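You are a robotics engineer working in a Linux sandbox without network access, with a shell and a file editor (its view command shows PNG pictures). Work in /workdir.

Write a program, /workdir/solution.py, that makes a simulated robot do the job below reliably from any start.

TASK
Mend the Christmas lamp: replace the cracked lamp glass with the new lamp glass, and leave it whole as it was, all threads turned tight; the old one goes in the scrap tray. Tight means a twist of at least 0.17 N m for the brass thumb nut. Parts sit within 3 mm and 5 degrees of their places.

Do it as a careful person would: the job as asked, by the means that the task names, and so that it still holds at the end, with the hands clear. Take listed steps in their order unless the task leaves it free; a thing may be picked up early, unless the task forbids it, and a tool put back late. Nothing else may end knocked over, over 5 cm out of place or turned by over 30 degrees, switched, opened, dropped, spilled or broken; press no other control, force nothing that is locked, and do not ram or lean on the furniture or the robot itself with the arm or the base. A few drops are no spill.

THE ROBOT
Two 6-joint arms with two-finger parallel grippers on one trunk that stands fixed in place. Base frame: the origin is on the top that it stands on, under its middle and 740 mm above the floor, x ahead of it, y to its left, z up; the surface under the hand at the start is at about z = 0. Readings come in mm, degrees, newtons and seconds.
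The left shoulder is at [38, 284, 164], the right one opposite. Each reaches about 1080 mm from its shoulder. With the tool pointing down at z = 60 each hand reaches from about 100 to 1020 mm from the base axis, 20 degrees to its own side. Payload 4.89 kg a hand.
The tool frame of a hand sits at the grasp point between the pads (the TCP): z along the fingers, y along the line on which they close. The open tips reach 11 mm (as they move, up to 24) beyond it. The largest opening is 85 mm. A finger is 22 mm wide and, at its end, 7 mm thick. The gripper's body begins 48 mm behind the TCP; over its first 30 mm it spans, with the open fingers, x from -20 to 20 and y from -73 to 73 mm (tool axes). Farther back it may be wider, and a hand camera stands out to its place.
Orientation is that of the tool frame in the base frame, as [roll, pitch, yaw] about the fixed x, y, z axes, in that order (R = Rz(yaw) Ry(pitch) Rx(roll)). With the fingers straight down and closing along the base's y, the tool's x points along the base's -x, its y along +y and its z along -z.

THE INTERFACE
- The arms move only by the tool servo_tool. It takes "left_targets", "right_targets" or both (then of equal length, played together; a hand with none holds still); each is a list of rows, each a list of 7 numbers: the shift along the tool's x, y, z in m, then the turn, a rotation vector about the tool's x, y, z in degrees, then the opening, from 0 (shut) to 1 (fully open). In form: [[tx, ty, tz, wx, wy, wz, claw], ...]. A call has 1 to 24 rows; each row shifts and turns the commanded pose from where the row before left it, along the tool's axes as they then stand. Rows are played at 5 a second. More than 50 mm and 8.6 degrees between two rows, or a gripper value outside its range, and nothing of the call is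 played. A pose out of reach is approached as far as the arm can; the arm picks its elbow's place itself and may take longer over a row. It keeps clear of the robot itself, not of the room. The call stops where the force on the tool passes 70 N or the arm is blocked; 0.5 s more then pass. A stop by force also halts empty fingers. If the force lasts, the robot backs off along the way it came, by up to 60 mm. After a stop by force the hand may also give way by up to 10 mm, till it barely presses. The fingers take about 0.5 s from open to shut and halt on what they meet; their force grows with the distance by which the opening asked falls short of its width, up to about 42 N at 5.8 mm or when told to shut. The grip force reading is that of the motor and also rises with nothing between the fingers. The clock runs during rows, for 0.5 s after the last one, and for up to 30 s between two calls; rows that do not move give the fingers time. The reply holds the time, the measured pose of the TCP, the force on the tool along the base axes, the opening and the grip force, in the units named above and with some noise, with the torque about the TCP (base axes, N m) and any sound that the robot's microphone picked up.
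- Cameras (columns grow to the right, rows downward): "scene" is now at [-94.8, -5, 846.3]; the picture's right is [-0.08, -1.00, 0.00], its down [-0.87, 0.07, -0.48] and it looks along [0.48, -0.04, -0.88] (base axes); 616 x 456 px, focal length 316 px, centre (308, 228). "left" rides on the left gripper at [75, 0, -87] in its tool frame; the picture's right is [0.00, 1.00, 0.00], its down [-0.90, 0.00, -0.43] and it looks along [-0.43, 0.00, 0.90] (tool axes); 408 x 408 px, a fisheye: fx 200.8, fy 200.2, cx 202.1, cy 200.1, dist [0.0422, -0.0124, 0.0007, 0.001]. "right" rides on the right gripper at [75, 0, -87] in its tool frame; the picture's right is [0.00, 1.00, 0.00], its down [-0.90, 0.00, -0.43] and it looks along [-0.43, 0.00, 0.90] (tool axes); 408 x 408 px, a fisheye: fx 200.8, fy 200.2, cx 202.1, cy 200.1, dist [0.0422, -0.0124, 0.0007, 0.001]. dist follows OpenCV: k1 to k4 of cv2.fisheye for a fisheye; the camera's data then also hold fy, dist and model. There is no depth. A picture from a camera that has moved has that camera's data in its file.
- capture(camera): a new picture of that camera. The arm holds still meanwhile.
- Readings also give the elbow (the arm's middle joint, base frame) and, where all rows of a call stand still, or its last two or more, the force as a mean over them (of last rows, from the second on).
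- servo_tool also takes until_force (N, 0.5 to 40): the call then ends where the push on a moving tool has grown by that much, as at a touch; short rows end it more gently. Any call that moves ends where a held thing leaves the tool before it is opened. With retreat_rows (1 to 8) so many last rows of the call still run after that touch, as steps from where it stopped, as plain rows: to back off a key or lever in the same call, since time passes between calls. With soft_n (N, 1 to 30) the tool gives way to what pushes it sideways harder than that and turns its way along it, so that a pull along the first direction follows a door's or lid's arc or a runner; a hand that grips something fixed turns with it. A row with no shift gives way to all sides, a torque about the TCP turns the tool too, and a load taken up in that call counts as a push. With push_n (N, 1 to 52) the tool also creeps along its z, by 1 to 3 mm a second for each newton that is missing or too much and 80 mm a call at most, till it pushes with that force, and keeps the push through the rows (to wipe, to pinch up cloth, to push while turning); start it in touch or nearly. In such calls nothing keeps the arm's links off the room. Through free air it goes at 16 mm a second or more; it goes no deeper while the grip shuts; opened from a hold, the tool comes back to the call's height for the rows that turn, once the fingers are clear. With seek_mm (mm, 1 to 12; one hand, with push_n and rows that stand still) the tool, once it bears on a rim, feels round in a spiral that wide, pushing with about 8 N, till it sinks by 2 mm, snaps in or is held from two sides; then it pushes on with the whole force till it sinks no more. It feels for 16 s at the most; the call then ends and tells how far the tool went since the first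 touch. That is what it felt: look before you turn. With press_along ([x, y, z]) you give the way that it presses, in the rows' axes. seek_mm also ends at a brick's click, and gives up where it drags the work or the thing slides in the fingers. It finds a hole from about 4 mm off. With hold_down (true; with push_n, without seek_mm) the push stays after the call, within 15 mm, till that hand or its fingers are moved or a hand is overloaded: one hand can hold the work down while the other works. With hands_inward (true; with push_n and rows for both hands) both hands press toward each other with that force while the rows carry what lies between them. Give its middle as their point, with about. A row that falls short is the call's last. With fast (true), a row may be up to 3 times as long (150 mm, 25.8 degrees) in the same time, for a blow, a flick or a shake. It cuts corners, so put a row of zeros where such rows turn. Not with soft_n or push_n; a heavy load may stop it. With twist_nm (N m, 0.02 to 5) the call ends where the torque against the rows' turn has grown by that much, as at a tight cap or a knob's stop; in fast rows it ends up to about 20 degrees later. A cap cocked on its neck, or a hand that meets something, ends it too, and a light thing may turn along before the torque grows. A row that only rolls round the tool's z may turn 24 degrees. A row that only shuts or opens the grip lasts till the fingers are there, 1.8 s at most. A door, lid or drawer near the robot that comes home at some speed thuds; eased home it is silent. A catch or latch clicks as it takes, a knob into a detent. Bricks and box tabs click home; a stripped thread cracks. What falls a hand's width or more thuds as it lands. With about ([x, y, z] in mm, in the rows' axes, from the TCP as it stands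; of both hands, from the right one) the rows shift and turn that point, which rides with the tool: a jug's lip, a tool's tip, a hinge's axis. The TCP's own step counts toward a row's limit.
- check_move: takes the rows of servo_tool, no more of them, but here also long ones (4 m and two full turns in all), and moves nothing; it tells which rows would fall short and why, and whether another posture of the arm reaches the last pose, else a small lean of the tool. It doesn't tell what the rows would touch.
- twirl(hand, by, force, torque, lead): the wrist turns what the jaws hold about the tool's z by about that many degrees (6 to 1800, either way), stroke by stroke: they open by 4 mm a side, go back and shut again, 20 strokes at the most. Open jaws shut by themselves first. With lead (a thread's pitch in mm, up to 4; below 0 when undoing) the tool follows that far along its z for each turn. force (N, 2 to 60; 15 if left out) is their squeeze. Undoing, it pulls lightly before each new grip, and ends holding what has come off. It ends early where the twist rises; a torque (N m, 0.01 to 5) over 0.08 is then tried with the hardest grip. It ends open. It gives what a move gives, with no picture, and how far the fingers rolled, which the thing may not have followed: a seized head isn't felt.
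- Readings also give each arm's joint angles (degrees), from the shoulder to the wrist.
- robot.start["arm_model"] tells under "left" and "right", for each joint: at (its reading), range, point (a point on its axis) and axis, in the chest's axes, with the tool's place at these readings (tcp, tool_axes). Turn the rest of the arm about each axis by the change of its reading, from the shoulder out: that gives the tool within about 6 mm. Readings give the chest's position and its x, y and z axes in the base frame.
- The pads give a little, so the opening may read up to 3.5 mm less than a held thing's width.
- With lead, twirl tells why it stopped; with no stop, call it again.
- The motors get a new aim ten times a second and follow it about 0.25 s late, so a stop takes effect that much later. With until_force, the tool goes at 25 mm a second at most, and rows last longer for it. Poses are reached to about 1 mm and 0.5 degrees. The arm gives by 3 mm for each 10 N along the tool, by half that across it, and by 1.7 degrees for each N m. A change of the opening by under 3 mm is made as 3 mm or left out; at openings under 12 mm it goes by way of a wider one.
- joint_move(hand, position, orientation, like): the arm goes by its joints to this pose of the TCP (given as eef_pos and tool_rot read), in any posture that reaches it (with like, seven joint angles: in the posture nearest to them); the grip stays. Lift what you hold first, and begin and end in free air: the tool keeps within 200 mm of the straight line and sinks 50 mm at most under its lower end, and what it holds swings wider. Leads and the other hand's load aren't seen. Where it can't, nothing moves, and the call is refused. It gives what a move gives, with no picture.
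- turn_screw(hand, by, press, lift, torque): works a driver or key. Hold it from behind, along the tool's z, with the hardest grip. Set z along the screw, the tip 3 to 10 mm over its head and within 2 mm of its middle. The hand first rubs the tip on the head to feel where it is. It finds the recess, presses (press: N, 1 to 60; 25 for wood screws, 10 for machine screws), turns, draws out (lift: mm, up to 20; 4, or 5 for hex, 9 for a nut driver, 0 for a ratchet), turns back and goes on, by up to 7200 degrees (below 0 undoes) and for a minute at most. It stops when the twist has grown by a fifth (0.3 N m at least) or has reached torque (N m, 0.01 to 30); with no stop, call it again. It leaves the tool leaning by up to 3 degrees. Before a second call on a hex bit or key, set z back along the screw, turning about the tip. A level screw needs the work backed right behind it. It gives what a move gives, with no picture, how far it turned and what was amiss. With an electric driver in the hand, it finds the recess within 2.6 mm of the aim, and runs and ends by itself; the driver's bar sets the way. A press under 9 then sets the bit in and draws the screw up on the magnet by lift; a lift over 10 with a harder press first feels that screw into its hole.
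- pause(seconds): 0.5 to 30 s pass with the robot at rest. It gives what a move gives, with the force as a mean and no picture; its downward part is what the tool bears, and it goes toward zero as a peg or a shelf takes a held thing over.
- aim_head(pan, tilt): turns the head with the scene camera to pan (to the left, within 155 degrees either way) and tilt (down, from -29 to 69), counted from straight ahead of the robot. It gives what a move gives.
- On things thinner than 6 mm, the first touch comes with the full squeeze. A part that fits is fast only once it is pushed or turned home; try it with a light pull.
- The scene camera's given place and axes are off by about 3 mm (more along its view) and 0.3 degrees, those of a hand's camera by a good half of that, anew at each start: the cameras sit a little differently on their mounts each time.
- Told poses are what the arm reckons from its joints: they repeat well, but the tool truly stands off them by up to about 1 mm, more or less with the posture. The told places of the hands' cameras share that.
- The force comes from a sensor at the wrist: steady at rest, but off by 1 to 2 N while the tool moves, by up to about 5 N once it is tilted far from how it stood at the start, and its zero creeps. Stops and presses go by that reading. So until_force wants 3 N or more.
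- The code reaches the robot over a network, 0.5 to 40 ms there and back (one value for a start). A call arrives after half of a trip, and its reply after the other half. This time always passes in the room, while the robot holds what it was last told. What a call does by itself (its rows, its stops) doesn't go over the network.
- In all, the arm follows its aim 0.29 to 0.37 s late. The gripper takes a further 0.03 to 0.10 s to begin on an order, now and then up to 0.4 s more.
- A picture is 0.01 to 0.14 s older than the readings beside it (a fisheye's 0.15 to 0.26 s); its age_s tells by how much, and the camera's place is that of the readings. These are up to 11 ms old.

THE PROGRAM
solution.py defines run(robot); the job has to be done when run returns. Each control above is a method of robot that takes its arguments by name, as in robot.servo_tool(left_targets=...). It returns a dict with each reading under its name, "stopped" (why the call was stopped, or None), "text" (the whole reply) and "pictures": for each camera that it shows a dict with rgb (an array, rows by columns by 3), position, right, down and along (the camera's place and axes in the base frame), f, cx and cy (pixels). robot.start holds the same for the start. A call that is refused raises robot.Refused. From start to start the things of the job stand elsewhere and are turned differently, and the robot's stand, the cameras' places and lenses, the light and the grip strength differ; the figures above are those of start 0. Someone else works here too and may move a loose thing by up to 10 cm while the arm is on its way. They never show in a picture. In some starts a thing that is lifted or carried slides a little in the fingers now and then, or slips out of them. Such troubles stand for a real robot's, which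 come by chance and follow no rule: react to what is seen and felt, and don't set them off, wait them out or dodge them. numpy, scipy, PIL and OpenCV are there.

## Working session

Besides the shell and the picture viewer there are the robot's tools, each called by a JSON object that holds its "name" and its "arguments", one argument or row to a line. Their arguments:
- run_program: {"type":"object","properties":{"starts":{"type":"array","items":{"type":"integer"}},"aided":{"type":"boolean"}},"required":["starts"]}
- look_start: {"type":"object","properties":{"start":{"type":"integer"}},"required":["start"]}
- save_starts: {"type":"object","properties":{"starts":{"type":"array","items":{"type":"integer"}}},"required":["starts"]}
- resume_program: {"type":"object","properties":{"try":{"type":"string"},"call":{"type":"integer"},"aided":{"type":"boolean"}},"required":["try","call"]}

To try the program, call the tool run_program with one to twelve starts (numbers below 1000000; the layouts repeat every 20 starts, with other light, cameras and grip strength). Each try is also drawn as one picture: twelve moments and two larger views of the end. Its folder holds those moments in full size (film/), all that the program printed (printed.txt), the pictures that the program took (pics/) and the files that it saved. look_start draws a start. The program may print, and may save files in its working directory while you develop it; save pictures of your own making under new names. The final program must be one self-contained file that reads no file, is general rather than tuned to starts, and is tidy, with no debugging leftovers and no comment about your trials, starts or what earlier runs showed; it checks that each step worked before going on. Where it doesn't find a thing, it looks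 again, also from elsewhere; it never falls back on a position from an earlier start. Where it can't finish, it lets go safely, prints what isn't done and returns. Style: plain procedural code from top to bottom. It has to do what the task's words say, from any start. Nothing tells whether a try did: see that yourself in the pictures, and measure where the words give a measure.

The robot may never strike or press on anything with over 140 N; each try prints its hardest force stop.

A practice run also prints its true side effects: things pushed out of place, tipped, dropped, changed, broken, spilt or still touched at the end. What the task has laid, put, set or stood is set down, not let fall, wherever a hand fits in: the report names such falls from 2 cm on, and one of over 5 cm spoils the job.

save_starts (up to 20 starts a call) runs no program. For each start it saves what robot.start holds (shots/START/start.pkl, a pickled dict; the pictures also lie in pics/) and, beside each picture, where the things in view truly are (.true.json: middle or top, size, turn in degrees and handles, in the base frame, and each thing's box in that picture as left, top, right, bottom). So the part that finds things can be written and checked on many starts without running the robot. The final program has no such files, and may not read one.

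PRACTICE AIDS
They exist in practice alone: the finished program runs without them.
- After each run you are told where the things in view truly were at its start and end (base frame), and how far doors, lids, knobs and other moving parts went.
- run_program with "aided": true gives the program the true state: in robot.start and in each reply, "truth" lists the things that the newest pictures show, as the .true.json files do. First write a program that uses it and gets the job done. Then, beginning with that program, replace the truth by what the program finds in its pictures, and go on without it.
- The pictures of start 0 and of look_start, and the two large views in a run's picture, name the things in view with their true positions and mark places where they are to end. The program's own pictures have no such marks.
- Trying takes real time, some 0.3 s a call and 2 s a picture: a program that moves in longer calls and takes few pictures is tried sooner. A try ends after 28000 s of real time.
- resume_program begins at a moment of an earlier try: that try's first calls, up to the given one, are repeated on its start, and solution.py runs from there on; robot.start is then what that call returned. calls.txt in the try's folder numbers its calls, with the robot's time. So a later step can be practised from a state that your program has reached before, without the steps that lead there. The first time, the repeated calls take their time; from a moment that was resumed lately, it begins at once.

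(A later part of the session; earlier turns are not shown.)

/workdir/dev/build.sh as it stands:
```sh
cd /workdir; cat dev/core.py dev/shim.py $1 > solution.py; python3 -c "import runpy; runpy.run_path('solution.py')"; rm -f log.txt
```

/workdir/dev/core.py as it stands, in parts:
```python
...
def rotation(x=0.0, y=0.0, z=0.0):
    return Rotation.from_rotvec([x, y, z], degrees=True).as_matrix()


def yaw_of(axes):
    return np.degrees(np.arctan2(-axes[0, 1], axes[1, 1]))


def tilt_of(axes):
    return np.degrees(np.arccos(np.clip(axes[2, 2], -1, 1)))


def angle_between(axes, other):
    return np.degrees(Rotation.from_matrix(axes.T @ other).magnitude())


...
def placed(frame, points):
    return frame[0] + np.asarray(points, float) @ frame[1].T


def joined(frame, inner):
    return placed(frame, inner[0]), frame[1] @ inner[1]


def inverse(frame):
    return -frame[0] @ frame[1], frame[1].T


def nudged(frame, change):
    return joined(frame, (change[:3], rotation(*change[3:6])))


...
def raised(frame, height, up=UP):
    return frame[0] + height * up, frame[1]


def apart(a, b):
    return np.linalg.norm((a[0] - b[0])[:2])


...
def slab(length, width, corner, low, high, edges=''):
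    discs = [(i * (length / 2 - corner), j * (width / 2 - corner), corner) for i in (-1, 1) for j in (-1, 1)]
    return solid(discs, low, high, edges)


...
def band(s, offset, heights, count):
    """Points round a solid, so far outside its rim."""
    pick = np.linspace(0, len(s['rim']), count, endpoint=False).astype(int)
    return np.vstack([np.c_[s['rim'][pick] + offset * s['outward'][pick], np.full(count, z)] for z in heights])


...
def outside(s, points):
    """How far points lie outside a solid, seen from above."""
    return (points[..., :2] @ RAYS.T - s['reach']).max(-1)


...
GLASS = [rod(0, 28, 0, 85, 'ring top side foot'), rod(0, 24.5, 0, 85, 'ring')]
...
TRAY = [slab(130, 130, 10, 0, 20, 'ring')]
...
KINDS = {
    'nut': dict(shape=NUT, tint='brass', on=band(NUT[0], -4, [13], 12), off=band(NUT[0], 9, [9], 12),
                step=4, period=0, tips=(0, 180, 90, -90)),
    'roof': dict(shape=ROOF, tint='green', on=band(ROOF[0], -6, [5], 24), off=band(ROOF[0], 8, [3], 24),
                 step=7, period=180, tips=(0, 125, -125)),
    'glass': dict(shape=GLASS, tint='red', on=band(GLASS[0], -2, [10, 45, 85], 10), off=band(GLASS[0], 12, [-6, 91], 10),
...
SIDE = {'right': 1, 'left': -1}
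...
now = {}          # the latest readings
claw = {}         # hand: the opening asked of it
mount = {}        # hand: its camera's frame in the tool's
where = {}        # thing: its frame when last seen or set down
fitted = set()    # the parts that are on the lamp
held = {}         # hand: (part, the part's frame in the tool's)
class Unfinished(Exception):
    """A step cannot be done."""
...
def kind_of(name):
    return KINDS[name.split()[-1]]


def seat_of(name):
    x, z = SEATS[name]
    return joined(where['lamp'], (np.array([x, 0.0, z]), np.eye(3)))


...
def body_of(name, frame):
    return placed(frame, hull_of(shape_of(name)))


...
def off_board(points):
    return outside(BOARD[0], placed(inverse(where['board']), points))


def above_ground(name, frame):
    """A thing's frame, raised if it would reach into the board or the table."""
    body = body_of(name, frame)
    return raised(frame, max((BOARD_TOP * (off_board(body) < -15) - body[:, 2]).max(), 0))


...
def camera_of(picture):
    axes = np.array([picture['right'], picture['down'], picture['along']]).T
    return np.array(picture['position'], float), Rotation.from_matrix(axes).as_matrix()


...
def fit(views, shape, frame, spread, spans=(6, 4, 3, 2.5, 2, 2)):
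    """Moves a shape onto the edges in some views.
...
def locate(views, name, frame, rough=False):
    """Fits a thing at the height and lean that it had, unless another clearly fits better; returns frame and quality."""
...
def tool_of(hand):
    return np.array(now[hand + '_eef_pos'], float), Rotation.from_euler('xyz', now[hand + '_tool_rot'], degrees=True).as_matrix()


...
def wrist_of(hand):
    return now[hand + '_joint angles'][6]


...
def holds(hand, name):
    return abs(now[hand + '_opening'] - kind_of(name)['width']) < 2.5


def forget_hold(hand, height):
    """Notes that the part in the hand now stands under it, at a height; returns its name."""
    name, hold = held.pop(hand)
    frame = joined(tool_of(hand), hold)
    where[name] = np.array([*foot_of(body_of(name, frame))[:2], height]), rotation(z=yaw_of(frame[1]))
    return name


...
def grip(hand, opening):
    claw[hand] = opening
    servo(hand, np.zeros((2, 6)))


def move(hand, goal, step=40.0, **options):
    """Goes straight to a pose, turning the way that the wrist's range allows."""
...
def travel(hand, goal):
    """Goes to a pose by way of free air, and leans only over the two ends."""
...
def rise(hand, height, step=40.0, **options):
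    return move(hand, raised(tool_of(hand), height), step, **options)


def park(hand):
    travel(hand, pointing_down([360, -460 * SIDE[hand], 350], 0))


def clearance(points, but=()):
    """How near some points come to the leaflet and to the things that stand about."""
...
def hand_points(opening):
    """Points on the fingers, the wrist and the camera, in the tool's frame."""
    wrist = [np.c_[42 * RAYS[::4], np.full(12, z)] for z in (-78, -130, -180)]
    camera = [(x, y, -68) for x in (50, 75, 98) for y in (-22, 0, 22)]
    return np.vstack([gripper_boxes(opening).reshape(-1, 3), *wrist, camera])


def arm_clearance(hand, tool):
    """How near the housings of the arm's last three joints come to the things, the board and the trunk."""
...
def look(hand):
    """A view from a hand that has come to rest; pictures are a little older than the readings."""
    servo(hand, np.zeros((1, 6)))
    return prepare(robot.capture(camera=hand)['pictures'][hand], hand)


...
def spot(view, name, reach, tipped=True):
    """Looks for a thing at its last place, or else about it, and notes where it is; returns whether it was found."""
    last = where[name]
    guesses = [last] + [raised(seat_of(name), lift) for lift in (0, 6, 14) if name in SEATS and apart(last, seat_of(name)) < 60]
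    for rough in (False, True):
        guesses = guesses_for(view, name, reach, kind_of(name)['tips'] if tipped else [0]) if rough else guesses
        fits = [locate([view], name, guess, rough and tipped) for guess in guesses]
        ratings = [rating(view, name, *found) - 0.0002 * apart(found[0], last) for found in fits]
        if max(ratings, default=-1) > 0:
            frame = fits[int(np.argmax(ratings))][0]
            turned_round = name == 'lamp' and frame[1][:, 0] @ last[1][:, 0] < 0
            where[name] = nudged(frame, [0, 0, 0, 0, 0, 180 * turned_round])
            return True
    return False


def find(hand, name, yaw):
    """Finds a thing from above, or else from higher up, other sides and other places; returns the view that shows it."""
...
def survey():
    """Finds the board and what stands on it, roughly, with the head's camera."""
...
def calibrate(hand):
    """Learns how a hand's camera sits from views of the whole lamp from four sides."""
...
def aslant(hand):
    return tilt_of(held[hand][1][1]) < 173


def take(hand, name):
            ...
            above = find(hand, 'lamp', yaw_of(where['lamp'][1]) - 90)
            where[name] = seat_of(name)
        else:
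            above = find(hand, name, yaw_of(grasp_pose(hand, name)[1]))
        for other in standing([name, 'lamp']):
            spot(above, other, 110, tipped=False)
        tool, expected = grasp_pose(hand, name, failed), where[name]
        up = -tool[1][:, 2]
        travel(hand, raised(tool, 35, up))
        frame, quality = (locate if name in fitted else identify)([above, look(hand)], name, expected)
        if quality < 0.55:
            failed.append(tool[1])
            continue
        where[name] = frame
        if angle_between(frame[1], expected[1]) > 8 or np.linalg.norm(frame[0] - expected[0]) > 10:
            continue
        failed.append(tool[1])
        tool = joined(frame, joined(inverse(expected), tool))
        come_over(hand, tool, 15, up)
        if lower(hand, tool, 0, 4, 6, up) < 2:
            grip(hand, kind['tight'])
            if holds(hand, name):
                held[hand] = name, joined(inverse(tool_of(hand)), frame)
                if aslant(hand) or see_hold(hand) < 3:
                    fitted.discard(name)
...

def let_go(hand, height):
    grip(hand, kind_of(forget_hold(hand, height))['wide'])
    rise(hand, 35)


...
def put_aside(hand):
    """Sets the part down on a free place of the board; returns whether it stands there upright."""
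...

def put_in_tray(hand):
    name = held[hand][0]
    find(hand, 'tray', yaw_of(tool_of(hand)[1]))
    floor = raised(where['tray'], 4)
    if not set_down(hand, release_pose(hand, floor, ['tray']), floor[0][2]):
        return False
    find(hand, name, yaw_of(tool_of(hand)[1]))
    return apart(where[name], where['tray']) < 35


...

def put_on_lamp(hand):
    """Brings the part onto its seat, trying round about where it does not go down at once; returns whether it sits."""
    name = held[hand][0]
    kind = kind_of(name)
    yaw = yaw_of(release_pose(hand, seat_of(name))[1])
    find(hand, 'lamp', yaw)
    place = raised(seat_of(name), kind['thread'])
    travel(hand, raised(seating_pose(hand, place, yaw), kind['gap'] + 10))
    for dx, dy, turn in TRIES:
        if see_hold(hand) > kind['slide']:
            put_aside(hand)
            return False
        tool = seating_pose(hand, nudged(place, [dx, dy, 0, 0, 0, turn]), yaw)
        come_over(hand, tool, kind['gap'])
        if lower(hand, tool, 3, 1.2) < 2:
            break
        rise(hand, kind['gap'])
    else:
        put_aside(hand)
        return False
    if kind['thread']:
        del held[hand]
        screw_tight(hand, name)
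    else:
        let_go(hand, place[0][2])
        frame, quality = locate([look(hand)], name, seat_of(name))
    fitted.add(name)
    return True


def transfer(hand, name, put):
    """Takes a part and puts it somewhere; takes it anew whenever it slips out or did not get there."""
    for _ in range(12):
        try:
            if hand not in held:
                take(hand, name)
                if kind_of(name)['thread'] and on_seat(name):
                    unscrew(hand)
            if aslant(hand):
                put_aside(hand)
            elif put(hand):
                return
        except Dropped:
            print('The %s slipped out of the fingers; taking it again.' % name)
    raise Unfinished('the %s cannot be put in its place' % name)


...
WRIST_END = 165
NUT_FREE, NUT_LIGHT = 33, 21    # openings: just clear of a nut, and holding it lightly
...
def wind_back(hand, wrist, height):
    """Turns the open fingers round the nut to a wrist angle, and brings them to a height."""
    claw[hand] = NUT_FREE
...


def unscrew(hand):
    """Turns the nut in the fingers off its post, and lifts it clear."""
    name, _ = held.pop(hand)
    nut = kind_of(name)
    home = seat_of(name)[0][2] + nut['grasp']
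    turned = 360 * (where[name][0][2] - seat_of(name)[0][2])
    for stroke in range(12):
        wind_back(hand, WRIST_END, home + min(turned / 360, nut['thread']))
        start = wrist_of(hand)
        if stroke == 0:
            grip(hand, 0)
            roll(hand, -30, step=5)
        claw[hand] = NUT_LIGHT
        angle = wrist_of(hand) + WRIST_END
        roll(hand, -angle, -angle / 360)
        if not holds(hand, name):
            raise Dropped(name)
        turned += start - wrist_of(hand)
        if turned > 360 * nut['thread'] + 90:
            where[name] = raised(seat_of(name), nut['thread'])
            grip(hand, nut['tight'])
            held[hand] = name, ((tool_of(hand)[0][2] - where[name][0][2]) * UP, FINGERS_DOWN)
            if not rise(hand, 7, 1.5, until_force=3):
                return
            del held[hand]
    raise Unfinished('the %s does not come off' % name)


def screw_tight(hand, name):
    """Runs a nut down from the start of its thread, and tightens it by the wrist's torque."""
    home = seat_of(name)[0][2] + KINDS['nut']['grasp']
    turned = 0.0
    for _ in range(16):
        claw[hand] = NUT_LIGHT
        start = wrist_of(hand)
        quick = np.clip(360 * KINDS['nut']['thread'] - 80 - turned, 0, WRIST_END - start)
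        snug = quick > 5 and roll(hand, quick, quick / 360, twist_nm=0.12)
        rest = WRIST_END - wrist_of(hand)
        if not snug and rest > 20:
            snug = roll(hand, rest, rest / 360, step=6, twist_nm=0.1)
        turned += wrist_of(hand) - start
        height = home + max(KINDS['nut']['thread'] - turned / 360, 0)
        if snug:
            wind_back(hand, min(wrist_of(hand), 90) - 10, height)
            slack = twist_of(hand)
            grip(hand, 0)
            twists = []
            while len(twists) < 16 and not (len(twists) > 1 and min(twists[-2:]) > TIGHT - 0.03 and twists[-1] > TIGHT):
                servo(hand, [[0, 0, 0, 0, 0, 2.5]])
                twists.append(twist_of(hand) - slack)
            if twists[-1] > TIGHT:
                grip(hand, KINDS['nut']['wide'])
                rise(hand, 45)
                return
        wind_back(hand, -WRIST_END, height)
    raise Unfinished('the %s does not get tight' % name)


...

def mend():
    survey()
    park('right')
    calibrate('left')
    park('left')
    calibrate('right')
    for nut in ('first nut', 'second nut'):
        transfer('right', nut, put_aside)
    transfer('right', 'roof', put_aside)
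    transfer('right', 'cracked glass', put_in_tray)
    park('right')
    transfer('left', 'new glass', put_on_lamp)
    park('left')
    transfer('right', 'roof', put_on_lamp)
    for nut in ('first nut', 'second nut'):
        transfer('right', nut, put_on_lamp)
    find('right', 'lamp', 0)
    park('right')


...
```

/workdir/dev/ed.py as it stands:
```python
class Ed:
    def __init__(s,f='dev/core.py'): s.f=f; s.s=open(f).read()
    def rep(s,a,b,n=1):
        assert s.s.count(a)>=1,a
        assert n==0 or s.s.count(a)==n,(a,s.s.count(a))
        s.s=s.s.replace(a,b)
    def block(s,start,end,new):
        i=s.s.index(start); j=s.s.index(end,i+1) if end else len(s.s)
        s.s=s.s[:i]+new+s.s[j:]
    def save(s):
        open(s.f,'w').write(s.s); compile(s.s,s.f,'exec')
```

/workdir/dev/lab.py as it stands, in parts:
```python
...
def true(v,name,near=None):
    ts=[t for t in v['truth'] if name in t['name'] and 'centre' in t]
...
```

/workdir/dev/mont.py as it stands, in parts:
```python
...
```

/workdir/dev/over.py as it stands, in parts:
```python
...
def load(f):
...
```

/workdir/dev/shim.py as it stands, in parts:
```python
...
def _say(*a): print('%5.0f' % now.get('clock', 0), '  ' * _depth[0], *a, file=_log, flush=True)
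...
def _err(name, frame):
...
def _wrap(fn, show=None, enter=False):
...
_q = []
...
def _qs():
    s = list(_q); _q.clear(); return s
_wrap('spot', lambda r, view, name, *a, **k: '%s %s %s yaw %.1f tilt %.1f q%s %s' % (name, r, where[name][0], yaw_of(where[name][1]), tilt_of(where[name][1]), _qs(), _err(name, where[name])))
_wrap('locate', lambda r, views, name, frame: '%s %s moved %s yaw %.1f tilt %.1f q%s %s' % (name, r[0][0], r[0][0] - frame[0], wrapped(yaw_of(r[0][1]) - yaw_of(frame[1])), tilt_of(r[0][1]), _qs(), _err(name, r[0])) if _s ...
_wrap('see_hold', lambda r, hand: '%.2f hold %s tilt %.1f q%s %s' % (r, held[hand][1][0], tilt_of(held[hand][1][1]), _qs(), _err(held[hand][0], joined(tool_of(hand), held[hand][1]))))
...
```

View /workdir/pics/a.png

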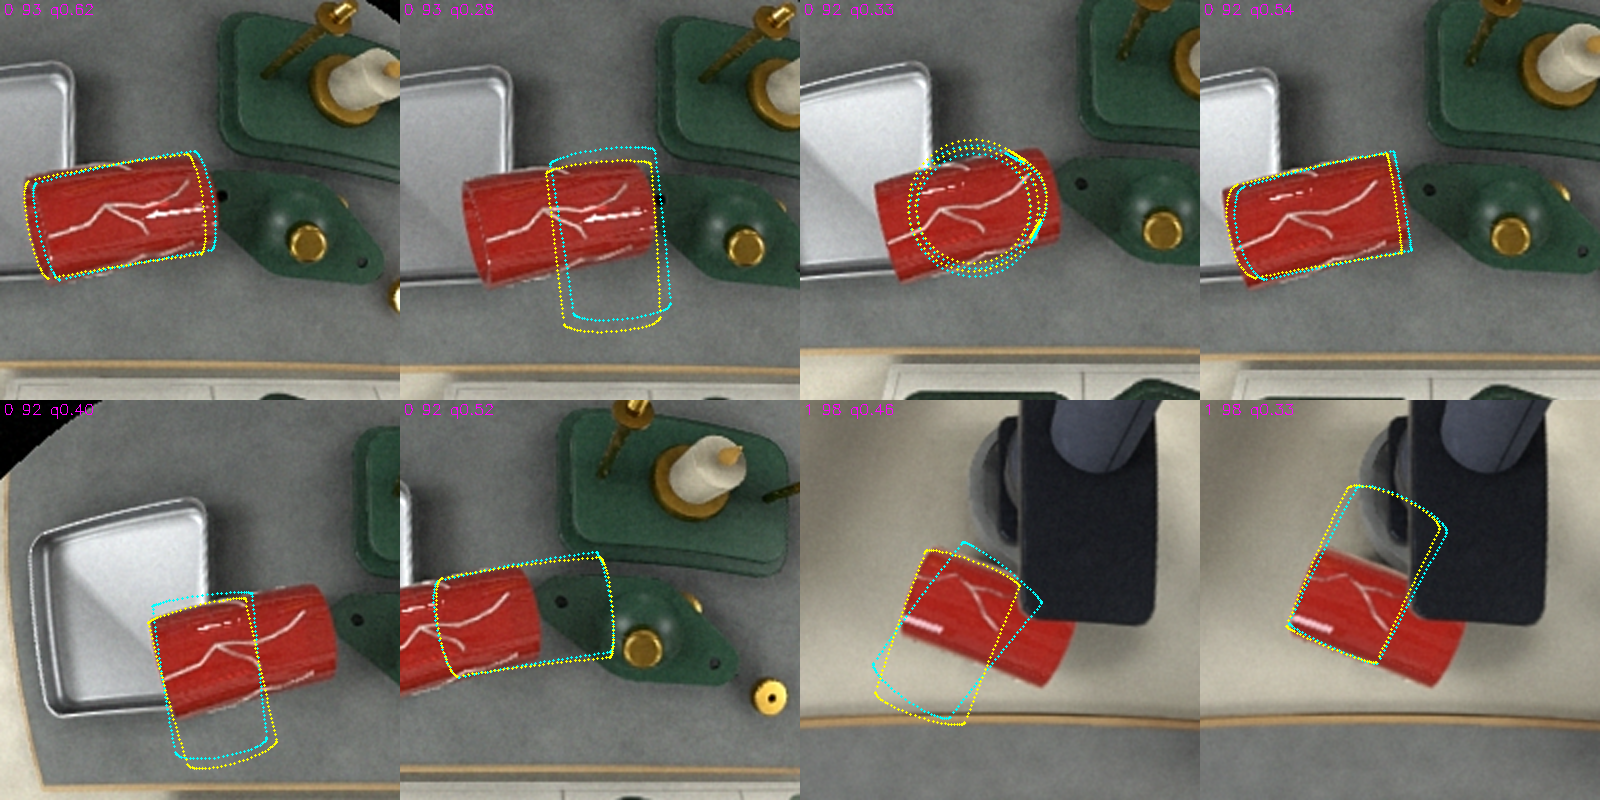

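```bash
cd /workdir && python3 - <<'E'
import sys; sys.path.insert(0,'dev')
from ed import Ed
e=Ed()
e.rep("off=band(GLASS[0], 12, [-6, 91], 10)","off=band(GLASS[0], 12, [-15, 100], 10)")
e.rep("""        frame = fit(views, shape, frame, [8, 8, 8, 10, 10, 15], (12, 9, 6, 4))[0] if rough else frame
""","""        if rough:
            outlines = [dict(view, layers=[cv2.morphologyEx(view[kind_of(name)['tint']], cv2.MORPH_CLOSE, np.ones((5, 5)))]) for view in views]
            frame = fit(outlines, shape, frame, [8, 8, 8, 10, 10, 15], (14, 10, 7, 5, 4))[0]
""")
e.rep("""    found, quality = locate(views, name, frame)
    if quality < 0.8:
""","""    fits = [locate(views, name, frame)]
    if fits[0][1] < 0.85:
""")
e.rep("""        for guess in guesses:
            other, better = locate(views, name, above_ground(name, guess), rough=True)
            if better > quality + 0.05:
                found, quality = other, better
    return found, quality
""","""        fits += [locate(views, name, above_ground(name, guess), rough=True) for guess in guesses]
    leaning = [min(abs(tilt_of(found[1]) - abs(tip)) for tip in kind['tips']) > 2.5 for found, _ in fits]
    return fits[int(np.argmax([quality - 0.1 * leaning[k] - 0.04 * (k > 0) for k, (_, quality) in enumerate(fits)]))]
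""")
e.rep("tips=(0, 125, -125)","tips=(0, 126, -126)")
e.rep("off_board(body) < -15","off_board(body) < -4")
e.save()
E
python3 dev/t9.py | cut -c1-130; ls shots | head -30; cat dev/t5.py | head -40
```

```text
0 78 79 roof true tilt 13 | spot True [-0.16  1.04  0.25] 12 | id q 0.86 [-0.11  1.24  0.25] 12 t 0.8 0.0
0 93 94 cracked glass true tilt 70 | spot True [-0.63 -0.37 -5.73] 85 | id q 0.79 [-0.41  0.41  0.37] 71 t 0.3 0.7
1 88 89 roof true tilt 14 | spot True [-0.05 -0.68 -0.1 ] 14 | id q 0.90 [ 0.31 -0.54 -0.1 ] 14 t 0.9 0.0
1 98 99 cracked glass true tilt 90 | spot True [-1.42 -0.02 -0.08] 90 | id q 0.57 [-0.73 -0.16 -0.08] 90 t 0.3 0.8
3 38 39 second nut true tilt 90 | spot True [-0.24  0.19 -0.6 ] 80 | id q 0.84 [-0.03  0.29 -0.64] 90 t 0.5 0.9
3 38 40 second nut true tilt 90 | spot True [-0.24  0.19 -0.6 ] 80 | id q 0.82 [-0.19 -0.04 -0.64] 90 t 0.5 0.9
3 46 48 second nut true tilt 90 | spot True [-0.61 -2.38 -0.12] 95 | id q 0.77 [-0.41  0.27 -0.64] 90 t 0.5 0.9
3 54 56 second nut true tilt 90 | spot True [-44.58 -55.79 106.5 ] 0 | id q 0.00 [-44.58 -55.79 106.5 ] 0 t 1.8 0.1
4 120 121 cracked glass true tilt 90 | spot True [-0.13 -0.09  0.92] 90 | id q 0.74 [0.26 0.09 0.92] 90 t 0.3 0.8
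5 57 58 roof true tilt 125 | spot True [0.93 1.18 1.42] 126 | id q 0.24 [ 3.38 -3.29  3.  ] 126 t 1.0 0.9
5 63 64 cracked glass true tilt 95 | spot True [ 0.85  0.16 -3.08] 90 | id q 0.83 [ 0.4  -0.02 -1.02] 93 t 0.3 0.8
4 115 114 roof true tilt 125 | spot True [-0.41 -0.68  2.77] 126 | id q 0.97 [-0.81 -0.59  2.77] 126 t 1.0 0.0
0 23 25 first nut true tilt 180 | spot True [-0.18  0.89 -0.5 ] 0 | id q 0.84 [-0.45  0.93 -0.5 ] 180 t 1.4 0.9
1 18 20 first nut true tilt 180 | spot True [-0.07 -0.7  -0.5 ] 0 | id q 0.84 [ 0.26 -0.78 -0.5 ] 180 t 0.5 0.9
1 23 25 first nut true tilt 180 | spot True [ 0.28  0.3  -0.5 ] 0 | id q 0.85 [ 0.1   0.36 -0.5 ] 180 t 1.4 0.9
1 28 30 first nut true tilt 180 | spot True [ 0.34 -0.16 -0.5 ] 0 | id q 0.81 [ 0.17 -0.19 -0.5 ] 180 t 0.5 0.9
1 33 35 first nut true tilt 180 | spot True [-0.31  0.28 -0.5 ] 0 | id q 0.85 [-0.15  0.06 -0.5 ] 180 t 0.5 0.9
1 38 40 first nut true tilt 180 | spot True [-0.4   0.48 -0.5 ] 0 | id q 0.82 [-0.02  0.44 -0.5 ] 180 t 0.5 0.9
1 43 45 first nut true tilt 180 | spot True [ 0.59 -0.59 -0.5 ] 0 | id q 0.78 [ 0.33 -0.48 -0.5 ] 180 t 1.4 0.9
2 28 30 first nut true tilt 180 | spot True [ 0.1   0.64 -0.5 ] 0 | id q 0.81 [ 0.36  0.59 -0.5 ] 180 t 0.3 0.9
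3 23 25 second nut true tilt 180 | spot True [-0.18 -0.57 -0.5 ] 0 | id q 0.82 [ 0.2  -0.74 -0.5 ] 180 t 1.2 0.9
3 28 30 second nut true tilt 180 | spot True [-0.08  0.28 -0.5 ] 0 | id q 0.81 [-0.1   0.53 -0.5 ] 180 t 1.0 0.9
5 38 40 first nut true tilt 180 | spot True [ 0.64 -0.02 -0.5 ] 0 | id q 0.78 [ 0.51 -0.36 -0.5 ] 180 t 0.5 0.9
5 43 45 first nut true tilt 180 | spot True [-0.1   0.37 -0.02] 3 | id q 0.78 [-0.53  0.67 -0.5 ] 180 t 1.6 0.9
5 50 52 second nut true tilt 180 | spot True [-0.25  0.54 -0.25] 2 | id q 0.82 [-0.45  0.69 -0.5 ] 180 t 1.6 0.9
0
1
10
11
12
13
14
15
16
17
18
19
2
3
4
5
6
7
8
9
import sys; sys.path.insert(0,'dev')
from over import *
NOM=(np.array([75,0,-87.5]), np.array([[0,1,0],[-np.cos(np.radians(25.5)),0,-np.sin(np.radians(25.5))],[-np.sin(np.radians(25.5)),0,np.cos(np.radians(25.5))]]).T)
for s in (2,4,9,11):
  fs=sorted(glob.glob('runs/013_start%d/*.pkl'%s))
  for mode in ('pic','tool'):
    for k,h in ((0,'left'),(4,'right')):
      views=[]
      for f in fs[k:k+4]:
        d=load(f); v=d['view']
        if mode=='tool': v=dict(v,frame=C.joined(C.tool_of(h),NOM))
        views.append(v)
      shape=C.shape_of('lamp')
      fr,q,sh=C.fit(views,shape,C.where['lamp'],[5,5,0.2,0,0,3,2,2,2,0.2,0.2,0.2])
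      singles=[C.fit([dict(v,frame=C.nudged(v['frame'],sh))],shape,fr,[5,5,0.3,0,0,5])[0] for v in views]
      print(s,mode,h.ljust(5),'lamp',fr[0],'q %.2f'%q,'mount',sh,'single sd',np.std([x[0] for x in singles],0),'%.2f'%np.std([C.yaw_of(x[1]) for x in singles]))
    out=[]
    for f in fs[8:]:
      if not any(t in f for t in ('unscrew_find','put_on_lamp_find','mend_find','take_see_hold','lamp_see_hold')): continue
      d=load(f); h=d['hand']
      if h!='right': continue
      v=d['view']
      v=dict(v,frame=C.nudged(C.joined(C.tool_of(h),NOM),sh)) if mode=='tool' else v
      if 'see_hold' in f:
        name,hold=C.held[h]
        if 'nut' in name:
          f2,q,_=C.fit([v],C.NUT,C.joined(C.tool_of(h),hold),[3,3,0]); out.append('   hold %s'%C.placed(C.inverse(C.tool_of(h)),f2[0])[:2])
        continue
      if h in C.held: v=C.masked(v,C.bodies_of(C.shape_of(C.held[h][0]),C.joined(C.tool_of(h),C.held[h][1])))
      f2,q,_=C.fit([v],C.shape_of('lamp'),C.where['lamp'],[5,5,0.3,0,0,5])
      out.append('\n     %s %s yaw %.1f q %.2f posts %s %s'%(tag(f)[:22].ljust(22),f2[0],C.yaw_of(f2[1]),q,C.placed(f2,[-50,0,0])[:2],C.placed(f2,[50,0,0])[:2]))
    print(''.join(out))
```

```bash
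cd /workdir && python3 - <<'E'
import sys; sys.path.insert(0,'dev')
from ed import Ed
e=Ed()
e.rep("""        travel(hand, raised(tool, 35, up))
        frame, quality = (locate if name in fitted else identify)([above, look(hand)], name, expected)
        if quality < 0.55:
            failed.append(tool[1])
            continue
        where[name] = frame
        if angle_between(frame[1], expected[1]) > 8 or np.linalg.norm(frame[0] - expected[0]) > 10:
            continue
""","""        travel(hand, raised(tool, 75, up))
        touched = move(hand, raised(tool, 35, up), 10, until_force=8)
        frame, quality = (locate if name in fitted else identify)([above, look(hand)], name, expected)
        if touched or quality < 0.55:
            failed.append(tool[1])
            continue
        where[name] = frame
        if angle_between(frame[1], expected[1]) > 8 or np.linalg.norm(frame[0] - expected[0]) > 10:
            continue
""")
e.rep('''def put_on_lamp(hand):''','''def sits(view, name):
    """Whether a view shows a part on its seat."""
    seat = seat_of(name)
    frame, quality = locate([view], name, seat)
    return quality > 0.55 and np.linalg.norm(frame[0] - seat[0]) < 3 and tilt_of(frame[1]) < 4


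def put_on_lamp(hand):''')
e.block("""    if kind['thread']:
        del held[hand]""","def transfer(","""    if kind['thread']:
        forget_hold(hand, place[0][2])
        fast = screw_tight(hand, name)
    grip(hand, kind['wide'])
""")
e.block("""    if kind['thread']:
        forget_hold""","def transfer(","""    forget_hold(hand, place[0][2])
    fast = not kind['thread'] or screw_tight(hand, name)
    let_go(hand, name)
    if fast and sits(look(hand), name):
        fitted.add(name)
    return name in fitted


""")
e.rep("""def let_go(hand, height):
    grip(hand, kind_of(forget_hold(hand, height))['wide'])
""","""def let_go(hand, name):
    grip(hand, kind_of(name)['wide'])
""")
e.rep("    let_go(hand, height)\n","    let_go(hand, forget_hold(hand, height))\n")
e.rep('''tightens it by the wrist's torque."""''','''tightens it by the wrist's torque; returns whether it is tight."""''')
e.rep("""    for _ in range(16):
        claw[hand] = NUT_LIGHT""","""    for _ in range(11):
        claw[hand] = NUT_LIGHT""")
e.rep("""        turned += wrist_of(hand) - start
""","""        if not holds(hand, name):
            break
        turned += wrist_of(hand) - start
""")
e.rep("""                grip(hand, KINDS['nut']['wide'])
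                rise(hand, 45)
                return
        wind_back(hand, -WRIST_END, height)
    raise Unfinished('the %s does not get tight' % name)
""","""                return True
        wind_back(hand, -WRIST_END, height)
    return False
""")
e.block("def mend():",None,'''STEPS = [('right', 'first nut', put_aside, 'unscrew the first nut'),
         ('right', 'second nut', put_aside, 'unscrew the second nut'),
         ('right', 'roof', put_aside, 'lift the roof off'),
         ('right', 'cracked glass', put_in_tray, 'put the cracked glass in the tray'),
         ('left', 'new glass', put_on_lamp, 'put the new glass in'),
         ('right', 'roof', put_on_lamp, 'put the roof back'),
         ('right', 'first nut', put_on_lamp, 'screw the first nut tight'),
         ('right', 'second nut', put_on_lamp, 'screw the second nut tight')]
OTHER = {'right': 'left', 'left': 'right'}


def inspect(hand):
    """Looks the finished work over."""
    view = find(hand, 'lamp', 0)
    for name in ('roof', 'first nut', 'second nut'):
        if not sits(view, name):
            raise Unfinished('the %s is not seen on its seat' % name)
    for name in ('tray', 'cracked glass'):
        find(hand, name, 0)
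    if not in_tray('cracked glass'):
        raise Unfinished('the cracked glass is no longer in the tray')


def stand_back(hand):
    """Sets down what a hand may still hold, and takes the hand out of the way."""
    try:
        for _ in range(3):
            if hand in held:
                put_aside(hand)
        if hand in held:
            raise Unfinished('the %s cannot be set down' % held[hand][0])
        grip(hand, min(now[hand + '_opening'] + 14, 85))
        park(hand)
    except (Unfinished, Dropped, robot.Refused) as trouble:
        print('The %s hand stays where it is: %s.' % (hand, trouble))


def run(the_robot):
    global robot
    robot, to_do = the_robot, list(STEPS)
    now.update(robot.start)
    for hand in SIDE:
        claw[hand] = 85
        mount[hand] = joined(inverse(tool_of(hand)), camera_of(robot.start['pictures'][hand]))
    try:
        survey()
        for hand in ('left', 'right'):
            park(OTHER[hand])
            calibrate(hand)
        while to_do:
            hand, name, put, _ = to_do[0]
            park(OTHER[hand])
            transfer(hand, name, put)
            to_do.pop(0)
        inspect('right')
        print('The lamp is mended.')
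    except (Unfinished, robot.Refused) as trouble:
        print('Stopped: %s.' % trouble)
        for *_, step in to_do:
            print('Not done: %s.' % step)
    for hand in SIDE:
        stand_back(hand)
''')
e.rep("""def put_in_tray(hand):
""","""def in_tray(name):
    body = placed(inverse(where['tray']), body_of(name, where[name]))
    return outside(TRAY[0], body).max() < 0 and body[:, 2].min() < 10


def put_in_tray(hand):
""")
e.rep("    return apart(where[name], where['tray']) < 35\n","    return in_tray(name)\n")
e.save()
s=Ed('dev/shim.py')
s.rep("_wrap('locate', lambda r, views, name, frame:","_wrap('identify', lambda r, views, name, frame: '%s %s moved %s tilt %.1f q %.2f n%d %s' % (name, r[0][0], r[0][0] - frame[0], tilt_of(r[0][1]), r[1], len(_qs()), _err(name, r[0])))\n_wrap('sits', lambda r, view, name: '%s %s' % (name, r))\n_wrap('grasp_pose', lambda r, hand, name, *a: '%s yaw %.0f lean %.0f %s room %.0f' % (r[0], yaw_of(r[1]), 180 - tilt_of(r[1]), r[1][2], clearance(placed(r, hand_points(kind_of(name)['wide'])), [name])) if a else None)\n_wrap('aside_pose', lambda r, hand: '%s yaw %.0f lean %.0f arm %.0f hand %.0f' % (r[0], yaw_of(r[1]), 180 - tilt_of(r[1]), arm_clearance(hand, r), clearance(placed(r, hand_points(40)))))\n_wrap('locate', lambda r, views, name, frame, *a, **k:")
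s.rep("not in ('spot', 'see_hold')","not in ('spot', 'see_hold', 'identify', '<listcomp>')")
s.rep("    s = list(_q); _q.clear(); return s","    s = list(_q); _q.clear(); return s if len(s) < 9 or _sys._getframe(1).f_code.co_names.count('len') else '(%d)' % len(s)")
s.save()
E
cat > dev/t13.py <<'E'
import sys,time,json; sys.path.insert(0,'dev')
from over import *
class R: pass
for s in range(20):
    st=pickle.load(open('shots/%d/start.pkl'%s,'rb')); C.robot=R(); C.robot.start=st; C.now.update(st); C.where.clear(); C.fitted.clear()
    t0=time.time(); C.survey()
    T=json.load(open(glob.glob('shots/%d/**/*scene*.true.json'%s,recursive=True)[0])); T=T if isinstance(T,list) else T['things']
    out=[]
    for n,m in (('lamp','lamp foot'),('tray','scrap tray'),('new glass','new lamp glass'),('board','grey project board')):
        t=[t for t in T if t['name']==m and 'centre' in t]
        out.append('%s %s'%(n,np.round(C.where[n][0][:2]-t[0]['centre'][:2])) if t else n+' -')
    print(s,*out,'%.0f'%C.yaw_of(C.where['lamp'][1]),'%.1f'%C.yaw_of(C.where['board'][1]),'%.1fs'%(time.time()-t0))
E
python3 dev/t13.py
```

```text
0 lamp [-4.  4.] tray [-4.  3.] new glass [-5.  3.] board [-4.  6.] 91 90.2 1.0s
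1 lamp [-3. -4.] tray [ 0. -3.] new glass [-0. -4.] board [ 3. -4.] 89 90.1 0.9s
2 lamp - tray [-8.  3.] new glass [-8.  1.] board - 84 89.8 0.9s
3 lamp [3. 0.] tray [ 3. -0.] new glass [0. 0.] board [4. 1.] 89 90.2 0.9s
4 lamp - tray [-5. -1.] new glass [-7. -6.] board - 92 90.0 1.0s
5 lamp [0. 4.] tray [-2.  4.] new glass [-1.  3.] board [3. 5.] 91 89.9 1.0s
6 lamp [-2.  4.] tray [2. 3.] new glass [-7.  4.] board [-2.  8.] 91 91.5 1.0s
7 lamp [-7. -2.] tray [-8. -0.] new glass [-9. -6.] board [-6. -4.] 90 90.2 1.0s
8 lamp [2. 1.] tray [1. 1.] new glass [ 2. -3.] board [ 5. -0.] 97 90.4 1.0s
9 lamp - tray [-3.  3.] new glass [-2.  1.] board - 90 90.0 0.9s
10 lamp [-13.   2.] tray [-12.   2.] new glass [-16.  -0.] board [-9. -0.] 92 89.5 0.9s
11 lamp - tray [-4.  4.] new glass [-3.  2.] board - 90 90.5 0.9s
12 lamp - tray [-1.  7.] new glass [-4.  5.] board - 90 90.5 0.9s
13 lamp - tray [ 6. -1.] new glass [6. 2.] board - 89 89.8 0.9s
14 lamp [-6. -7.] tray [-2. -5.] new glass [-2. -7.] board [-0. -6.] 88 90.0 0.9s
15 lamp [ 2. -1.] tray [ 3. -2.] new glass [-0. -2.] board [3. 1.] 91 90.0 0.9s
16 lamp - tray [-2. -0.] new glass [-7. -5.] board - 91 90.6 1.0s
17 lamp - tray [6. 1.] new glass [5. 0.] board - 89 90.1 1.1s
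18 lamp [-3.  4.] tray [-4.  4.] new glass [-4.  3.] board [-2.  4.] 90 90.1 1.0s
19 lamp - tray [-11.   3.] new glass [-11.  -5.] board - 91 90.0 1.0s
```

```bash
cd /workdir && python3 - <<'E'
import sys; sys.path.insert(0,'dev')
from ed import Ed
e=Ed()
e.rep("BOARD = [slab(660, 320, 2, -9, 0)]","BOARD = [slab(660, 320, 2, -9, 0, 'ring')]")
e.rep("""            where['lamp'], mount[hand] = frame, nudged(mount[hand], shift)
""","""            where['lamp'], mount[hand] = frame, nudged(mount[hand], shift)
            where['board'] = locate(views, 'board', where['board'])[0]
""")
e.save()
E
cat > dev/x_slip.py <<'E'

import random as _rnd
_servo = servo; _left = [3]; _plan = {}
def servo(hand, rows, **options):
    if hand in held and _left[0] > 0 and not options and len(rows) > 1 and not aslant(hand) and _sys._getframe(2).f_code.co_name == 'travel':
        name = held[hand][0]; key = (name, _sys._getframe(3).f_code.co_name, 'cracked glass' in fitted, 'new glass' in fitted)
        p, A = tool_of(hand); ks = []
        for k, r in enumerate(rows):
            p = p + A @ np.array(r[:3]); A = A @ rotation(*r[3:])
            if 15 < np.linalg.norm((p - where['lamp'][0])[:2]) < 85 and np.linalg.norm(r[:2]) > 5: ks.append(k)
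        step = (name, 'new glass' in fitted)
        if step not in _plan: _plan[step] = _rnd.random() < 0.42
        if ks and _plan[step]:
            _plan[step] = False; _left[0] -= 1; k = _rnd.choice(ks)
            if k: _servo(hand, rows[:k])
            _say('INJECT', name, tool_of(hand)[0] - where['lamp'][0])
            keep = claw[hand]; claw[hand] = kind_of(name)['wide']
            try: return _servo(hand, rows[k:k + 2])
            finally: claw[hand] = keep
    return _servo(hand, rows, **options)
E
sh dev/build.sh dev/x_slip.py
```

```text
(no output)
```

{"name": "run_program", "arguments": {
  "starts": [0,1,2,3,4,5,6,7],
  "aided": true
}}

```text
start 0: the program ran to its end; ended at 1044 s after 741 calls; force stops 0; side effects: none; picture: runs/016_start0/film.png
truly, at the start (base frame, mm): new lamp glass middle [347.0, 238.0, 52.0], turned -175.0 degrees; lamp roof middle [315.0, -20.0, 135.0], turned -90.0 degrees; brass thumb nut middle [315.0, 30.0, 128.0], turned -90.0 degrees; brass thumb nut middle [315.0, -70.0, 128.0], turned -90.0 degrees; cracked lamp glass middle [315.0, -20.0, 74.0], turned -90.0 degrees; scrap tray top [375.0, -240.0, 13.0], turned -90.0 degrees; scrap tray middle [375.0, -240.0, 19.0], turned -90.0 degrees; lamp leaflet middle [610.0, -20.0, 133.0], turned -90.0 degrees; lamp foot middle [315.0, -20.0, 70.0], turned -90.0 degrees; grey project board middle [345.0, -20.0, 5.0], turned -90.0 degrees
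truly, at the end (base frame, mm): new lamp glass middle [315.0, -20.0, 74.0], turned 108.0 degrees; lamp roof middle [314.0, -19.0, 135.0], turned 90.0 degrees; brass thumb nut middle [315.0, 30.0, 128.0], turned -59.0 degrees; brass thumb nut middle [314.0, -70.0, 128.0], turned -57.0 degrees; cracked lamp glass middle [378.0, -240.0, 56.0], turned -91.0 degrees; scrap tray top [375.0, -240.0, 13.0], turned -90.0 degrees; scrap tray middle [375.0, -240.0, 19.0], turned -90.0 degrees
The first nut slipped out of the fingers; taking it again.
The new glass slipped out of the fingers; taking it again.
The new glass slipped out of the fingers; taking it again.
The roof slipped out of the fingers; taking it again.
The lamp is mended.

start 1: the program ran to its end; ended at 545 s after 343 calls; force stops 0; side effects: none; picture: runs/016_start1/film.png
truly, at the start (base frame, mm): new lamp glass middle [261.0, 211.0, 52.0], turned -145.0 degrees; lamp roof middle [265.0, 30.0, 135.0], turned -90.0 degrees; brass thumb nut middle [265.0, 80.0, 128.0], turned -90.0 degrees; brass thumb nut middle [265.0, -20.0, 128.0], turned -90.0 degrees; cracked lamp glass middle [265.0, 30.0, 74.0], turned -90.0 degrees; scrap tray top [325.0, -190.0, 13.0], turned -90.0 degrees; lamp leaflet middle [560.0, 30.0, 133.0], turned -90.0 degrees; scrap tray middle [325.0, -190.0, 19.0], turned -90.0 degrees; lamp foot middle [265.0, 30.0, 70.0], turned -90.0 degrees; grey project board middle [295.0, 30.0, 5.0], turned -90.0 degrees
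truly, at the end (base frame, mm): new lamp glass middle [266.0, 30.0, 74.0], turned 93.0 degrees; lamp roof middle [104.0, 47.0, 19.0], turned 64.0 degrees; brass thumb nut middle [402.0, 61.0, 17.0], turned -76.0 degrees; brass thumb nut middle [402.0, 121.0, 17.0], turned -31.0 degrees; cracked lamp glass middle [327.0, -190.0, 56.0], turned -90.0 degrees; scrap tray top [325.0, -190.0, 13.0], turned -90.0 degrees; scrap tray middle [325.0, -190.0, 19.0], turned -90.0 degrees
The new glass slipped out of the fingers; taking it again.
The roof slipped out of the fingers; taking it again.
Stopped: the roof cannot be found.
Not done: put the roof back.
Not done: screw the first nut tight.
Not done: screw the second nut tight.

start 2: the program ran to its end; ended at 370 s after 239 calls; force stops 0; side effects: xl nut0 is still touched; picture: runs/016_start2/film.png
truly, at the start (base frame, mm): new lamp glass middle [280.0, 180.0, 52.0], turned 112.0 degrees; lamp roof middle [265.0, 30.0, 135.0], turned -90.0 degrees; brass thumb nut middle [265.0, 80.0, 128.0], turned -90.0 degrees; brass thumb nut middle [265.0, -20.0, 128.0], turned -90.0 degrees; cracked lamp glass middle [265.0, 30.0, 74.0], turned -90.0 degrees; scrap tray top [325.0, -190.0, 13.0], turned -90.0 degrees; lamp leaflet middle [560.0, 30.0, 133.0], turned -90.0 degrees; scrap tray middle [325.0, -190.0, 19.0], turned -90.0 degrees
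truly, at the end (base frame, mm): new lamp glass middle [280.0, 180.0, 52.0], turned 112.0 degrees; lamp roof middle [266.0, 30.0, 136.0], turned -89.0 degrees; brass thumb nut middle [382.0, 208.0, 187.0], turned 101.0 degrees; brass thumb nut middle [400.0, 119.0, 17.0], turned -31.0 degrees; cracked lamp glass middle [265.0, 30.0, 74.0], turned -90.0 degrees; scrap tray top [325.0, -190.0, 13.0], turned -90.0 degrees; lamp leaflet middle [560.0, 30.0, 133.0], turned -90.0 degrees; lamp foot middle [265.0, 30.0, 70.0], turned -90.0 degrees; grey project board middle [295.0, 30.0, 5.0], turned -90.0 degrees
The second nut slipped out of the fingers; taking it again.
Stopped: the second nut cannot be put in its place.
Not done: unscrew the second nut.
Not done: lift the roof off.
Not done: put the cracked glass in the tray.
Not done: put the new glass in.
Not done: put the roof back.
Not done: screw the first nut tight.
Not done: screw the second nut tight.
The right hand stays where it is: the second nut cannot be set down.

start 3: the program ran to its end; ended at 497 s after 297 calls; force stops 0; side effects: none; picture: runs/016_start3/film.png
truly, at the start (base frame, mm): new lamp glass middle [382.0, 254.0, 52.0], turned -34.0 degrees; lamp roof middle [315.0, -20.0, 135.0], turned -90.0 degrees; brass thumb nut middle [315.0, 30.0, 128.0], turned -90.0 degrees; brass thumb nut middle [315.0, -70.0, 128.0], turned -90.0 degrees; cracked lamp glass middle [315.0, -20.0, 74.0], turned -90.0 degrees; scrap tray top [375.0, -240.0, 13.0], turned -90.0 degrees; lamp leaflet middle [610.0, -20.0, 133.0], turned -90.0 degrees; scrap tray middle [375.0, -240.0, 19.0], turned -90.0 degrees; lamp foot middle [315.0, -20.0, 70.0], turned -90.0 degrees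; grey project board middle [345.0, -20.0, 5.0], turned -90.0 degrees
truly, at the end (base frame, mm): new lamp glass middle [315.0, -20.0, 74.0], turned -75.0 degrees; lamp roof middle [205.0, -31.0, 26.0], turned 83.0 degrees; brass thumb nut middle [432.0, 124.0, 17.0], turned -33.0 degrees; brass thumb nut middle [451.0, 64.0, 17.0], turned -17.0 degrees; cracked lamp glass middle [378.0, -239.0, 56.0], turned -90.0 degrees; scrap tray top [375.0, -240.0, 13.0], turned -90.0 degrees; scrap tray middle [375.0, -240.0, 19.0], turned -90.0 degrees
The roof slipped out of the fingers; taking it again.
Stopped: the roof cannot be found.
Not done: put the roof back.
Not done: screw the first nut tight.
Not done: screw the second nut tight.

start 4: the program ran to its end; ended at 629 s after 348 calls; force stops 0; side effects: xl cracked is still touched; picture: runs/016_start4/film.png
truly, at the start (base frame, mm): new lamp glass middle [344.0, 248.0, 52.0], turned 140.0 degrees; lamp roof middle [265.0, -70.0, 135.0], turned -90.0 degrees; brass thumb nut middle [265.0, -20.0, 128.0], turned -90.0 degrees; brass thumb nut middle [265.0, -120.0, 128.0], turned -90.0 degrees; cracked lamp glass middle [265.0, -70.0, 74.0], turned -90.0 degrees; scrap tray top [325.0, -290.0, 13.0], turned -90.0 degrees; lamp leaflet middle [560.0, -70.0, 133.0], turned -90.0 degrees; scrap tray middle [325.0, -290.0, 19.0], turned -90.0 degrees
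truly, at the end (base frame, mm): new lamp glass middle [344.0, 248.0, 52.0], turned 140.0 degrees; lamp roof middle [381.0, -135.0, 29.0], turned 60.0 degrees; brass thumb nut middle [404.0, -40.0, 17.0], turned -57.0 degrees; brass thumb nut middle [402.0, 39.0, 17.0], turned -12.0 degrees; cracked lamp glass middle [321.0, 84.0, 152.0], turned -103.0 degrees; scrap tray top [325.0, -290.0, 13.0], turned -90.0 degrees; lamp foot middle [265.0, -70.0, 70.0], turned -90.0 degrees; grey project board middle [295.0, -70.0, 5.0], turned -90.0 degrees; lamp leaflet middle [560.0, -70.0, 133.0], turned -90.0 degrees; scrap tray middle [325.0, -290.0, 19.0], turned -90.0 degrees
The cracked glass slipped out of the fingers; taking it again.
Stopped: the cracked glass cannot be put in its place.
Not done: put the cracked glass in the tray.
Not done: put the new glass in.
Not done: put the roof back.
Not done: screw the first nut tight.
Not done: screw the second nut tight.
The right hand stays where it is: the cracked glass cannot be set down.

start 5: the program ran to its end; ended at 619 s after 400 calls; force stops 0; side effects: none; picture: runs/016_start5/film.png
truly, at the start (base frame, mm): new lamp glass middle [413.0, 248.0, 52.0], turned -107.0 degrees; lamp roof middle [315.0, -20.0, 135.0], turned -90.0 degrees; brass thumb nut middle [315.0, 30.0, 128.0], turned -90.0 degrees; brass thumb nut middle [315.0, -70.0, 128.0], turned -90.0 degrees; cracked lamp glass middle [315.0, -20.0, 74.0], turned -90.0 degrees; scrap tray top [375.0, -240.0, 13.0], turned -90.0 degrees; lamp leaflet middle [616.0, -23.0, 133.0], turned -90.0 degrees; scrap tray middle [375.0, -240.0, 19.0], turned -90.0 degrees; grey project board middle [345.0, -20.0, 5.0],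 turned -90.0 degrees; lamp foot middle [315.0, -20.0, 70.0], turned -90.0 degrees
truly, at the end (base frame, mm): new lamp glass middle [315.0, -20.0, 74.0], turned -74.0 degrees; lamp roof middle [190.0, -26.0, 25.0], turned 91.0 degrees; brass thumb nut middle [454.0, 125.0, 17.0], turned -62.0 degrees; brass thumb nut middle [433.0, 69.0, 17.0], turned 46.0 degrees; cracked lamp glass middle [373.0, -240.0, 56.0], turned -75.0 degrees; scrap tray top [375.0, -240.0, 13.0], turned -90.0 degrees; scrap tray middle [375.0, -240.0, 19.0], turned -90.0 degrees
The cracked glass slipped out of the fingers; taking it again.
The new glass slipped out of the fingers; taking it again.
The roof slipped out of the fingers; taking it again.
Stopped: the roof cannot be found.
Not done: put the roof back.
Not done: screw the first nut tight.
Not done: screw the second nut tight.

start 6: the program ran to its end; ended at 667 s after 414 calls; force stops 0; side effects: none; picture: runs/016_start6/film.png
truly, at the start (base frame, mm): new lamp glass middle [450.0, 277.0, 52.0], turned -88.0 degrees; lamp roof middle [315.0, -20.0, 135.0], turned -90.0 degrees; brass thumb nut middle [315.0, 30.0, 128.0], turned -90.0 degrees; brass thumb nut middle [315.0, -70.0, 128.0], turned -90.0 degrees; cracked lamp glass middle [315.0, -20.0, 74.0], turned -90.0 degrees; scrap tray top [375.0, -240.0, 13.0], turned -90.0 degrees; lamp leaflet middle [610.0, -20.0, 133.0], turned -90.0 degrees; scrap tray middle [375.0, -240.0, 19.0], turned -90.0 degrees; lamp foot middle [315.0, -20.0, 70.0], turned -90.0 degrees; grey project board middle [345.0, -20.0, 5.0], turned -90.0 degrees
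truly, at the end (base frame, mm): new lamp glass middle [315.0, -20.0, 74.0], turned -126.0 degrees; lamp roof middle [316.0, -20.0, 135.0], turned 89.0 degrees; brass thumb nut middle [316.0, 30.0, 128.0], turned -79.0 degrees; brass thumb nut middle [315.0, -70.0, 128.0], turned -82.0 degrees; cracked lamp glass middle [375.0, -239.0, 56.0], turned -91.0 degrees; scrap tray top [375.0, -240.0, 13.0], turned -90.0 degrees; scrap tray middle [375.0, -240.0, 19.0], turned -90.0 degrees
The first nut slipped out of the fingers; taking it again.
The lamp is mended.

start 7: the program ran to its end; ended at 249 s after 148 calls; force stops 0; side effects: none; picture: runs/016_start7/film.png
truly, at the start (base frame, mm): new lamp glass middle [373.0, 250.0, 52.0], turned -56.0 degrees; lamp roof middle [315.0, 30.0, 135.0], turned -90.0 degrees; brass thumb nut middle [315.0, 80.0, 128.0], turned -90.0 degrees; brass thumb nut middle [315.0, -20.0, 128.0], turned -90.0 degrees; cracked lamp glass middle [315.0, 30.0, 74.0], turned -90.0 degrees; scrap tray top [375.0, -190.0, 13.0], turned -90.0 degrees; lamp leaflet middle [613.0, 34.0, 133.0], turned -90.0 degrees; scrap tray middle [375.0, -190.0, 19.0], turned -90.0 degrees; lamp foot middle [315.0, 30.0, 70.0], turned -90.0 degrees; grey project board middle [345.0, 30.0, 5.0], turned -90.0 degrees
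truly, at the end (base frame, mm): new lamp glass middle [373.0, 250.0, 52.0], turned -56.0 degrees; lamp roof middle [315.0, 30.0, 136.0], turned -90.0 degrees; brass thumb nut middle [315.0, 80.0, 128.0], turned -90.0 degrees; brass thumb nut middle [469.0, -94.0, 17.0], turned 124.0 degrees; cracked lamp glass middle [315.0, 30.0, 74.0], turned -90.0 degrees; scrap tray top [375.0, -194.0, 13.0], turned -92.0 degrees; scrap tray middle [375.0, -194.0, 19.0], turned -92.0 degrees
The first nut slipped out of the fingers; taking it again.
Stopped: the first nut cannot be gripped.
Not done: unscrew the first nut.
Not done: unscrew the second nut.
Not done: lift the roof off.
Not done: put the cracked glass in the tray.
Not done: put the new glass in.
Not done: put the roof back.
Not done: screw the first nut tight.
Not done: screw the second nut tight.
```

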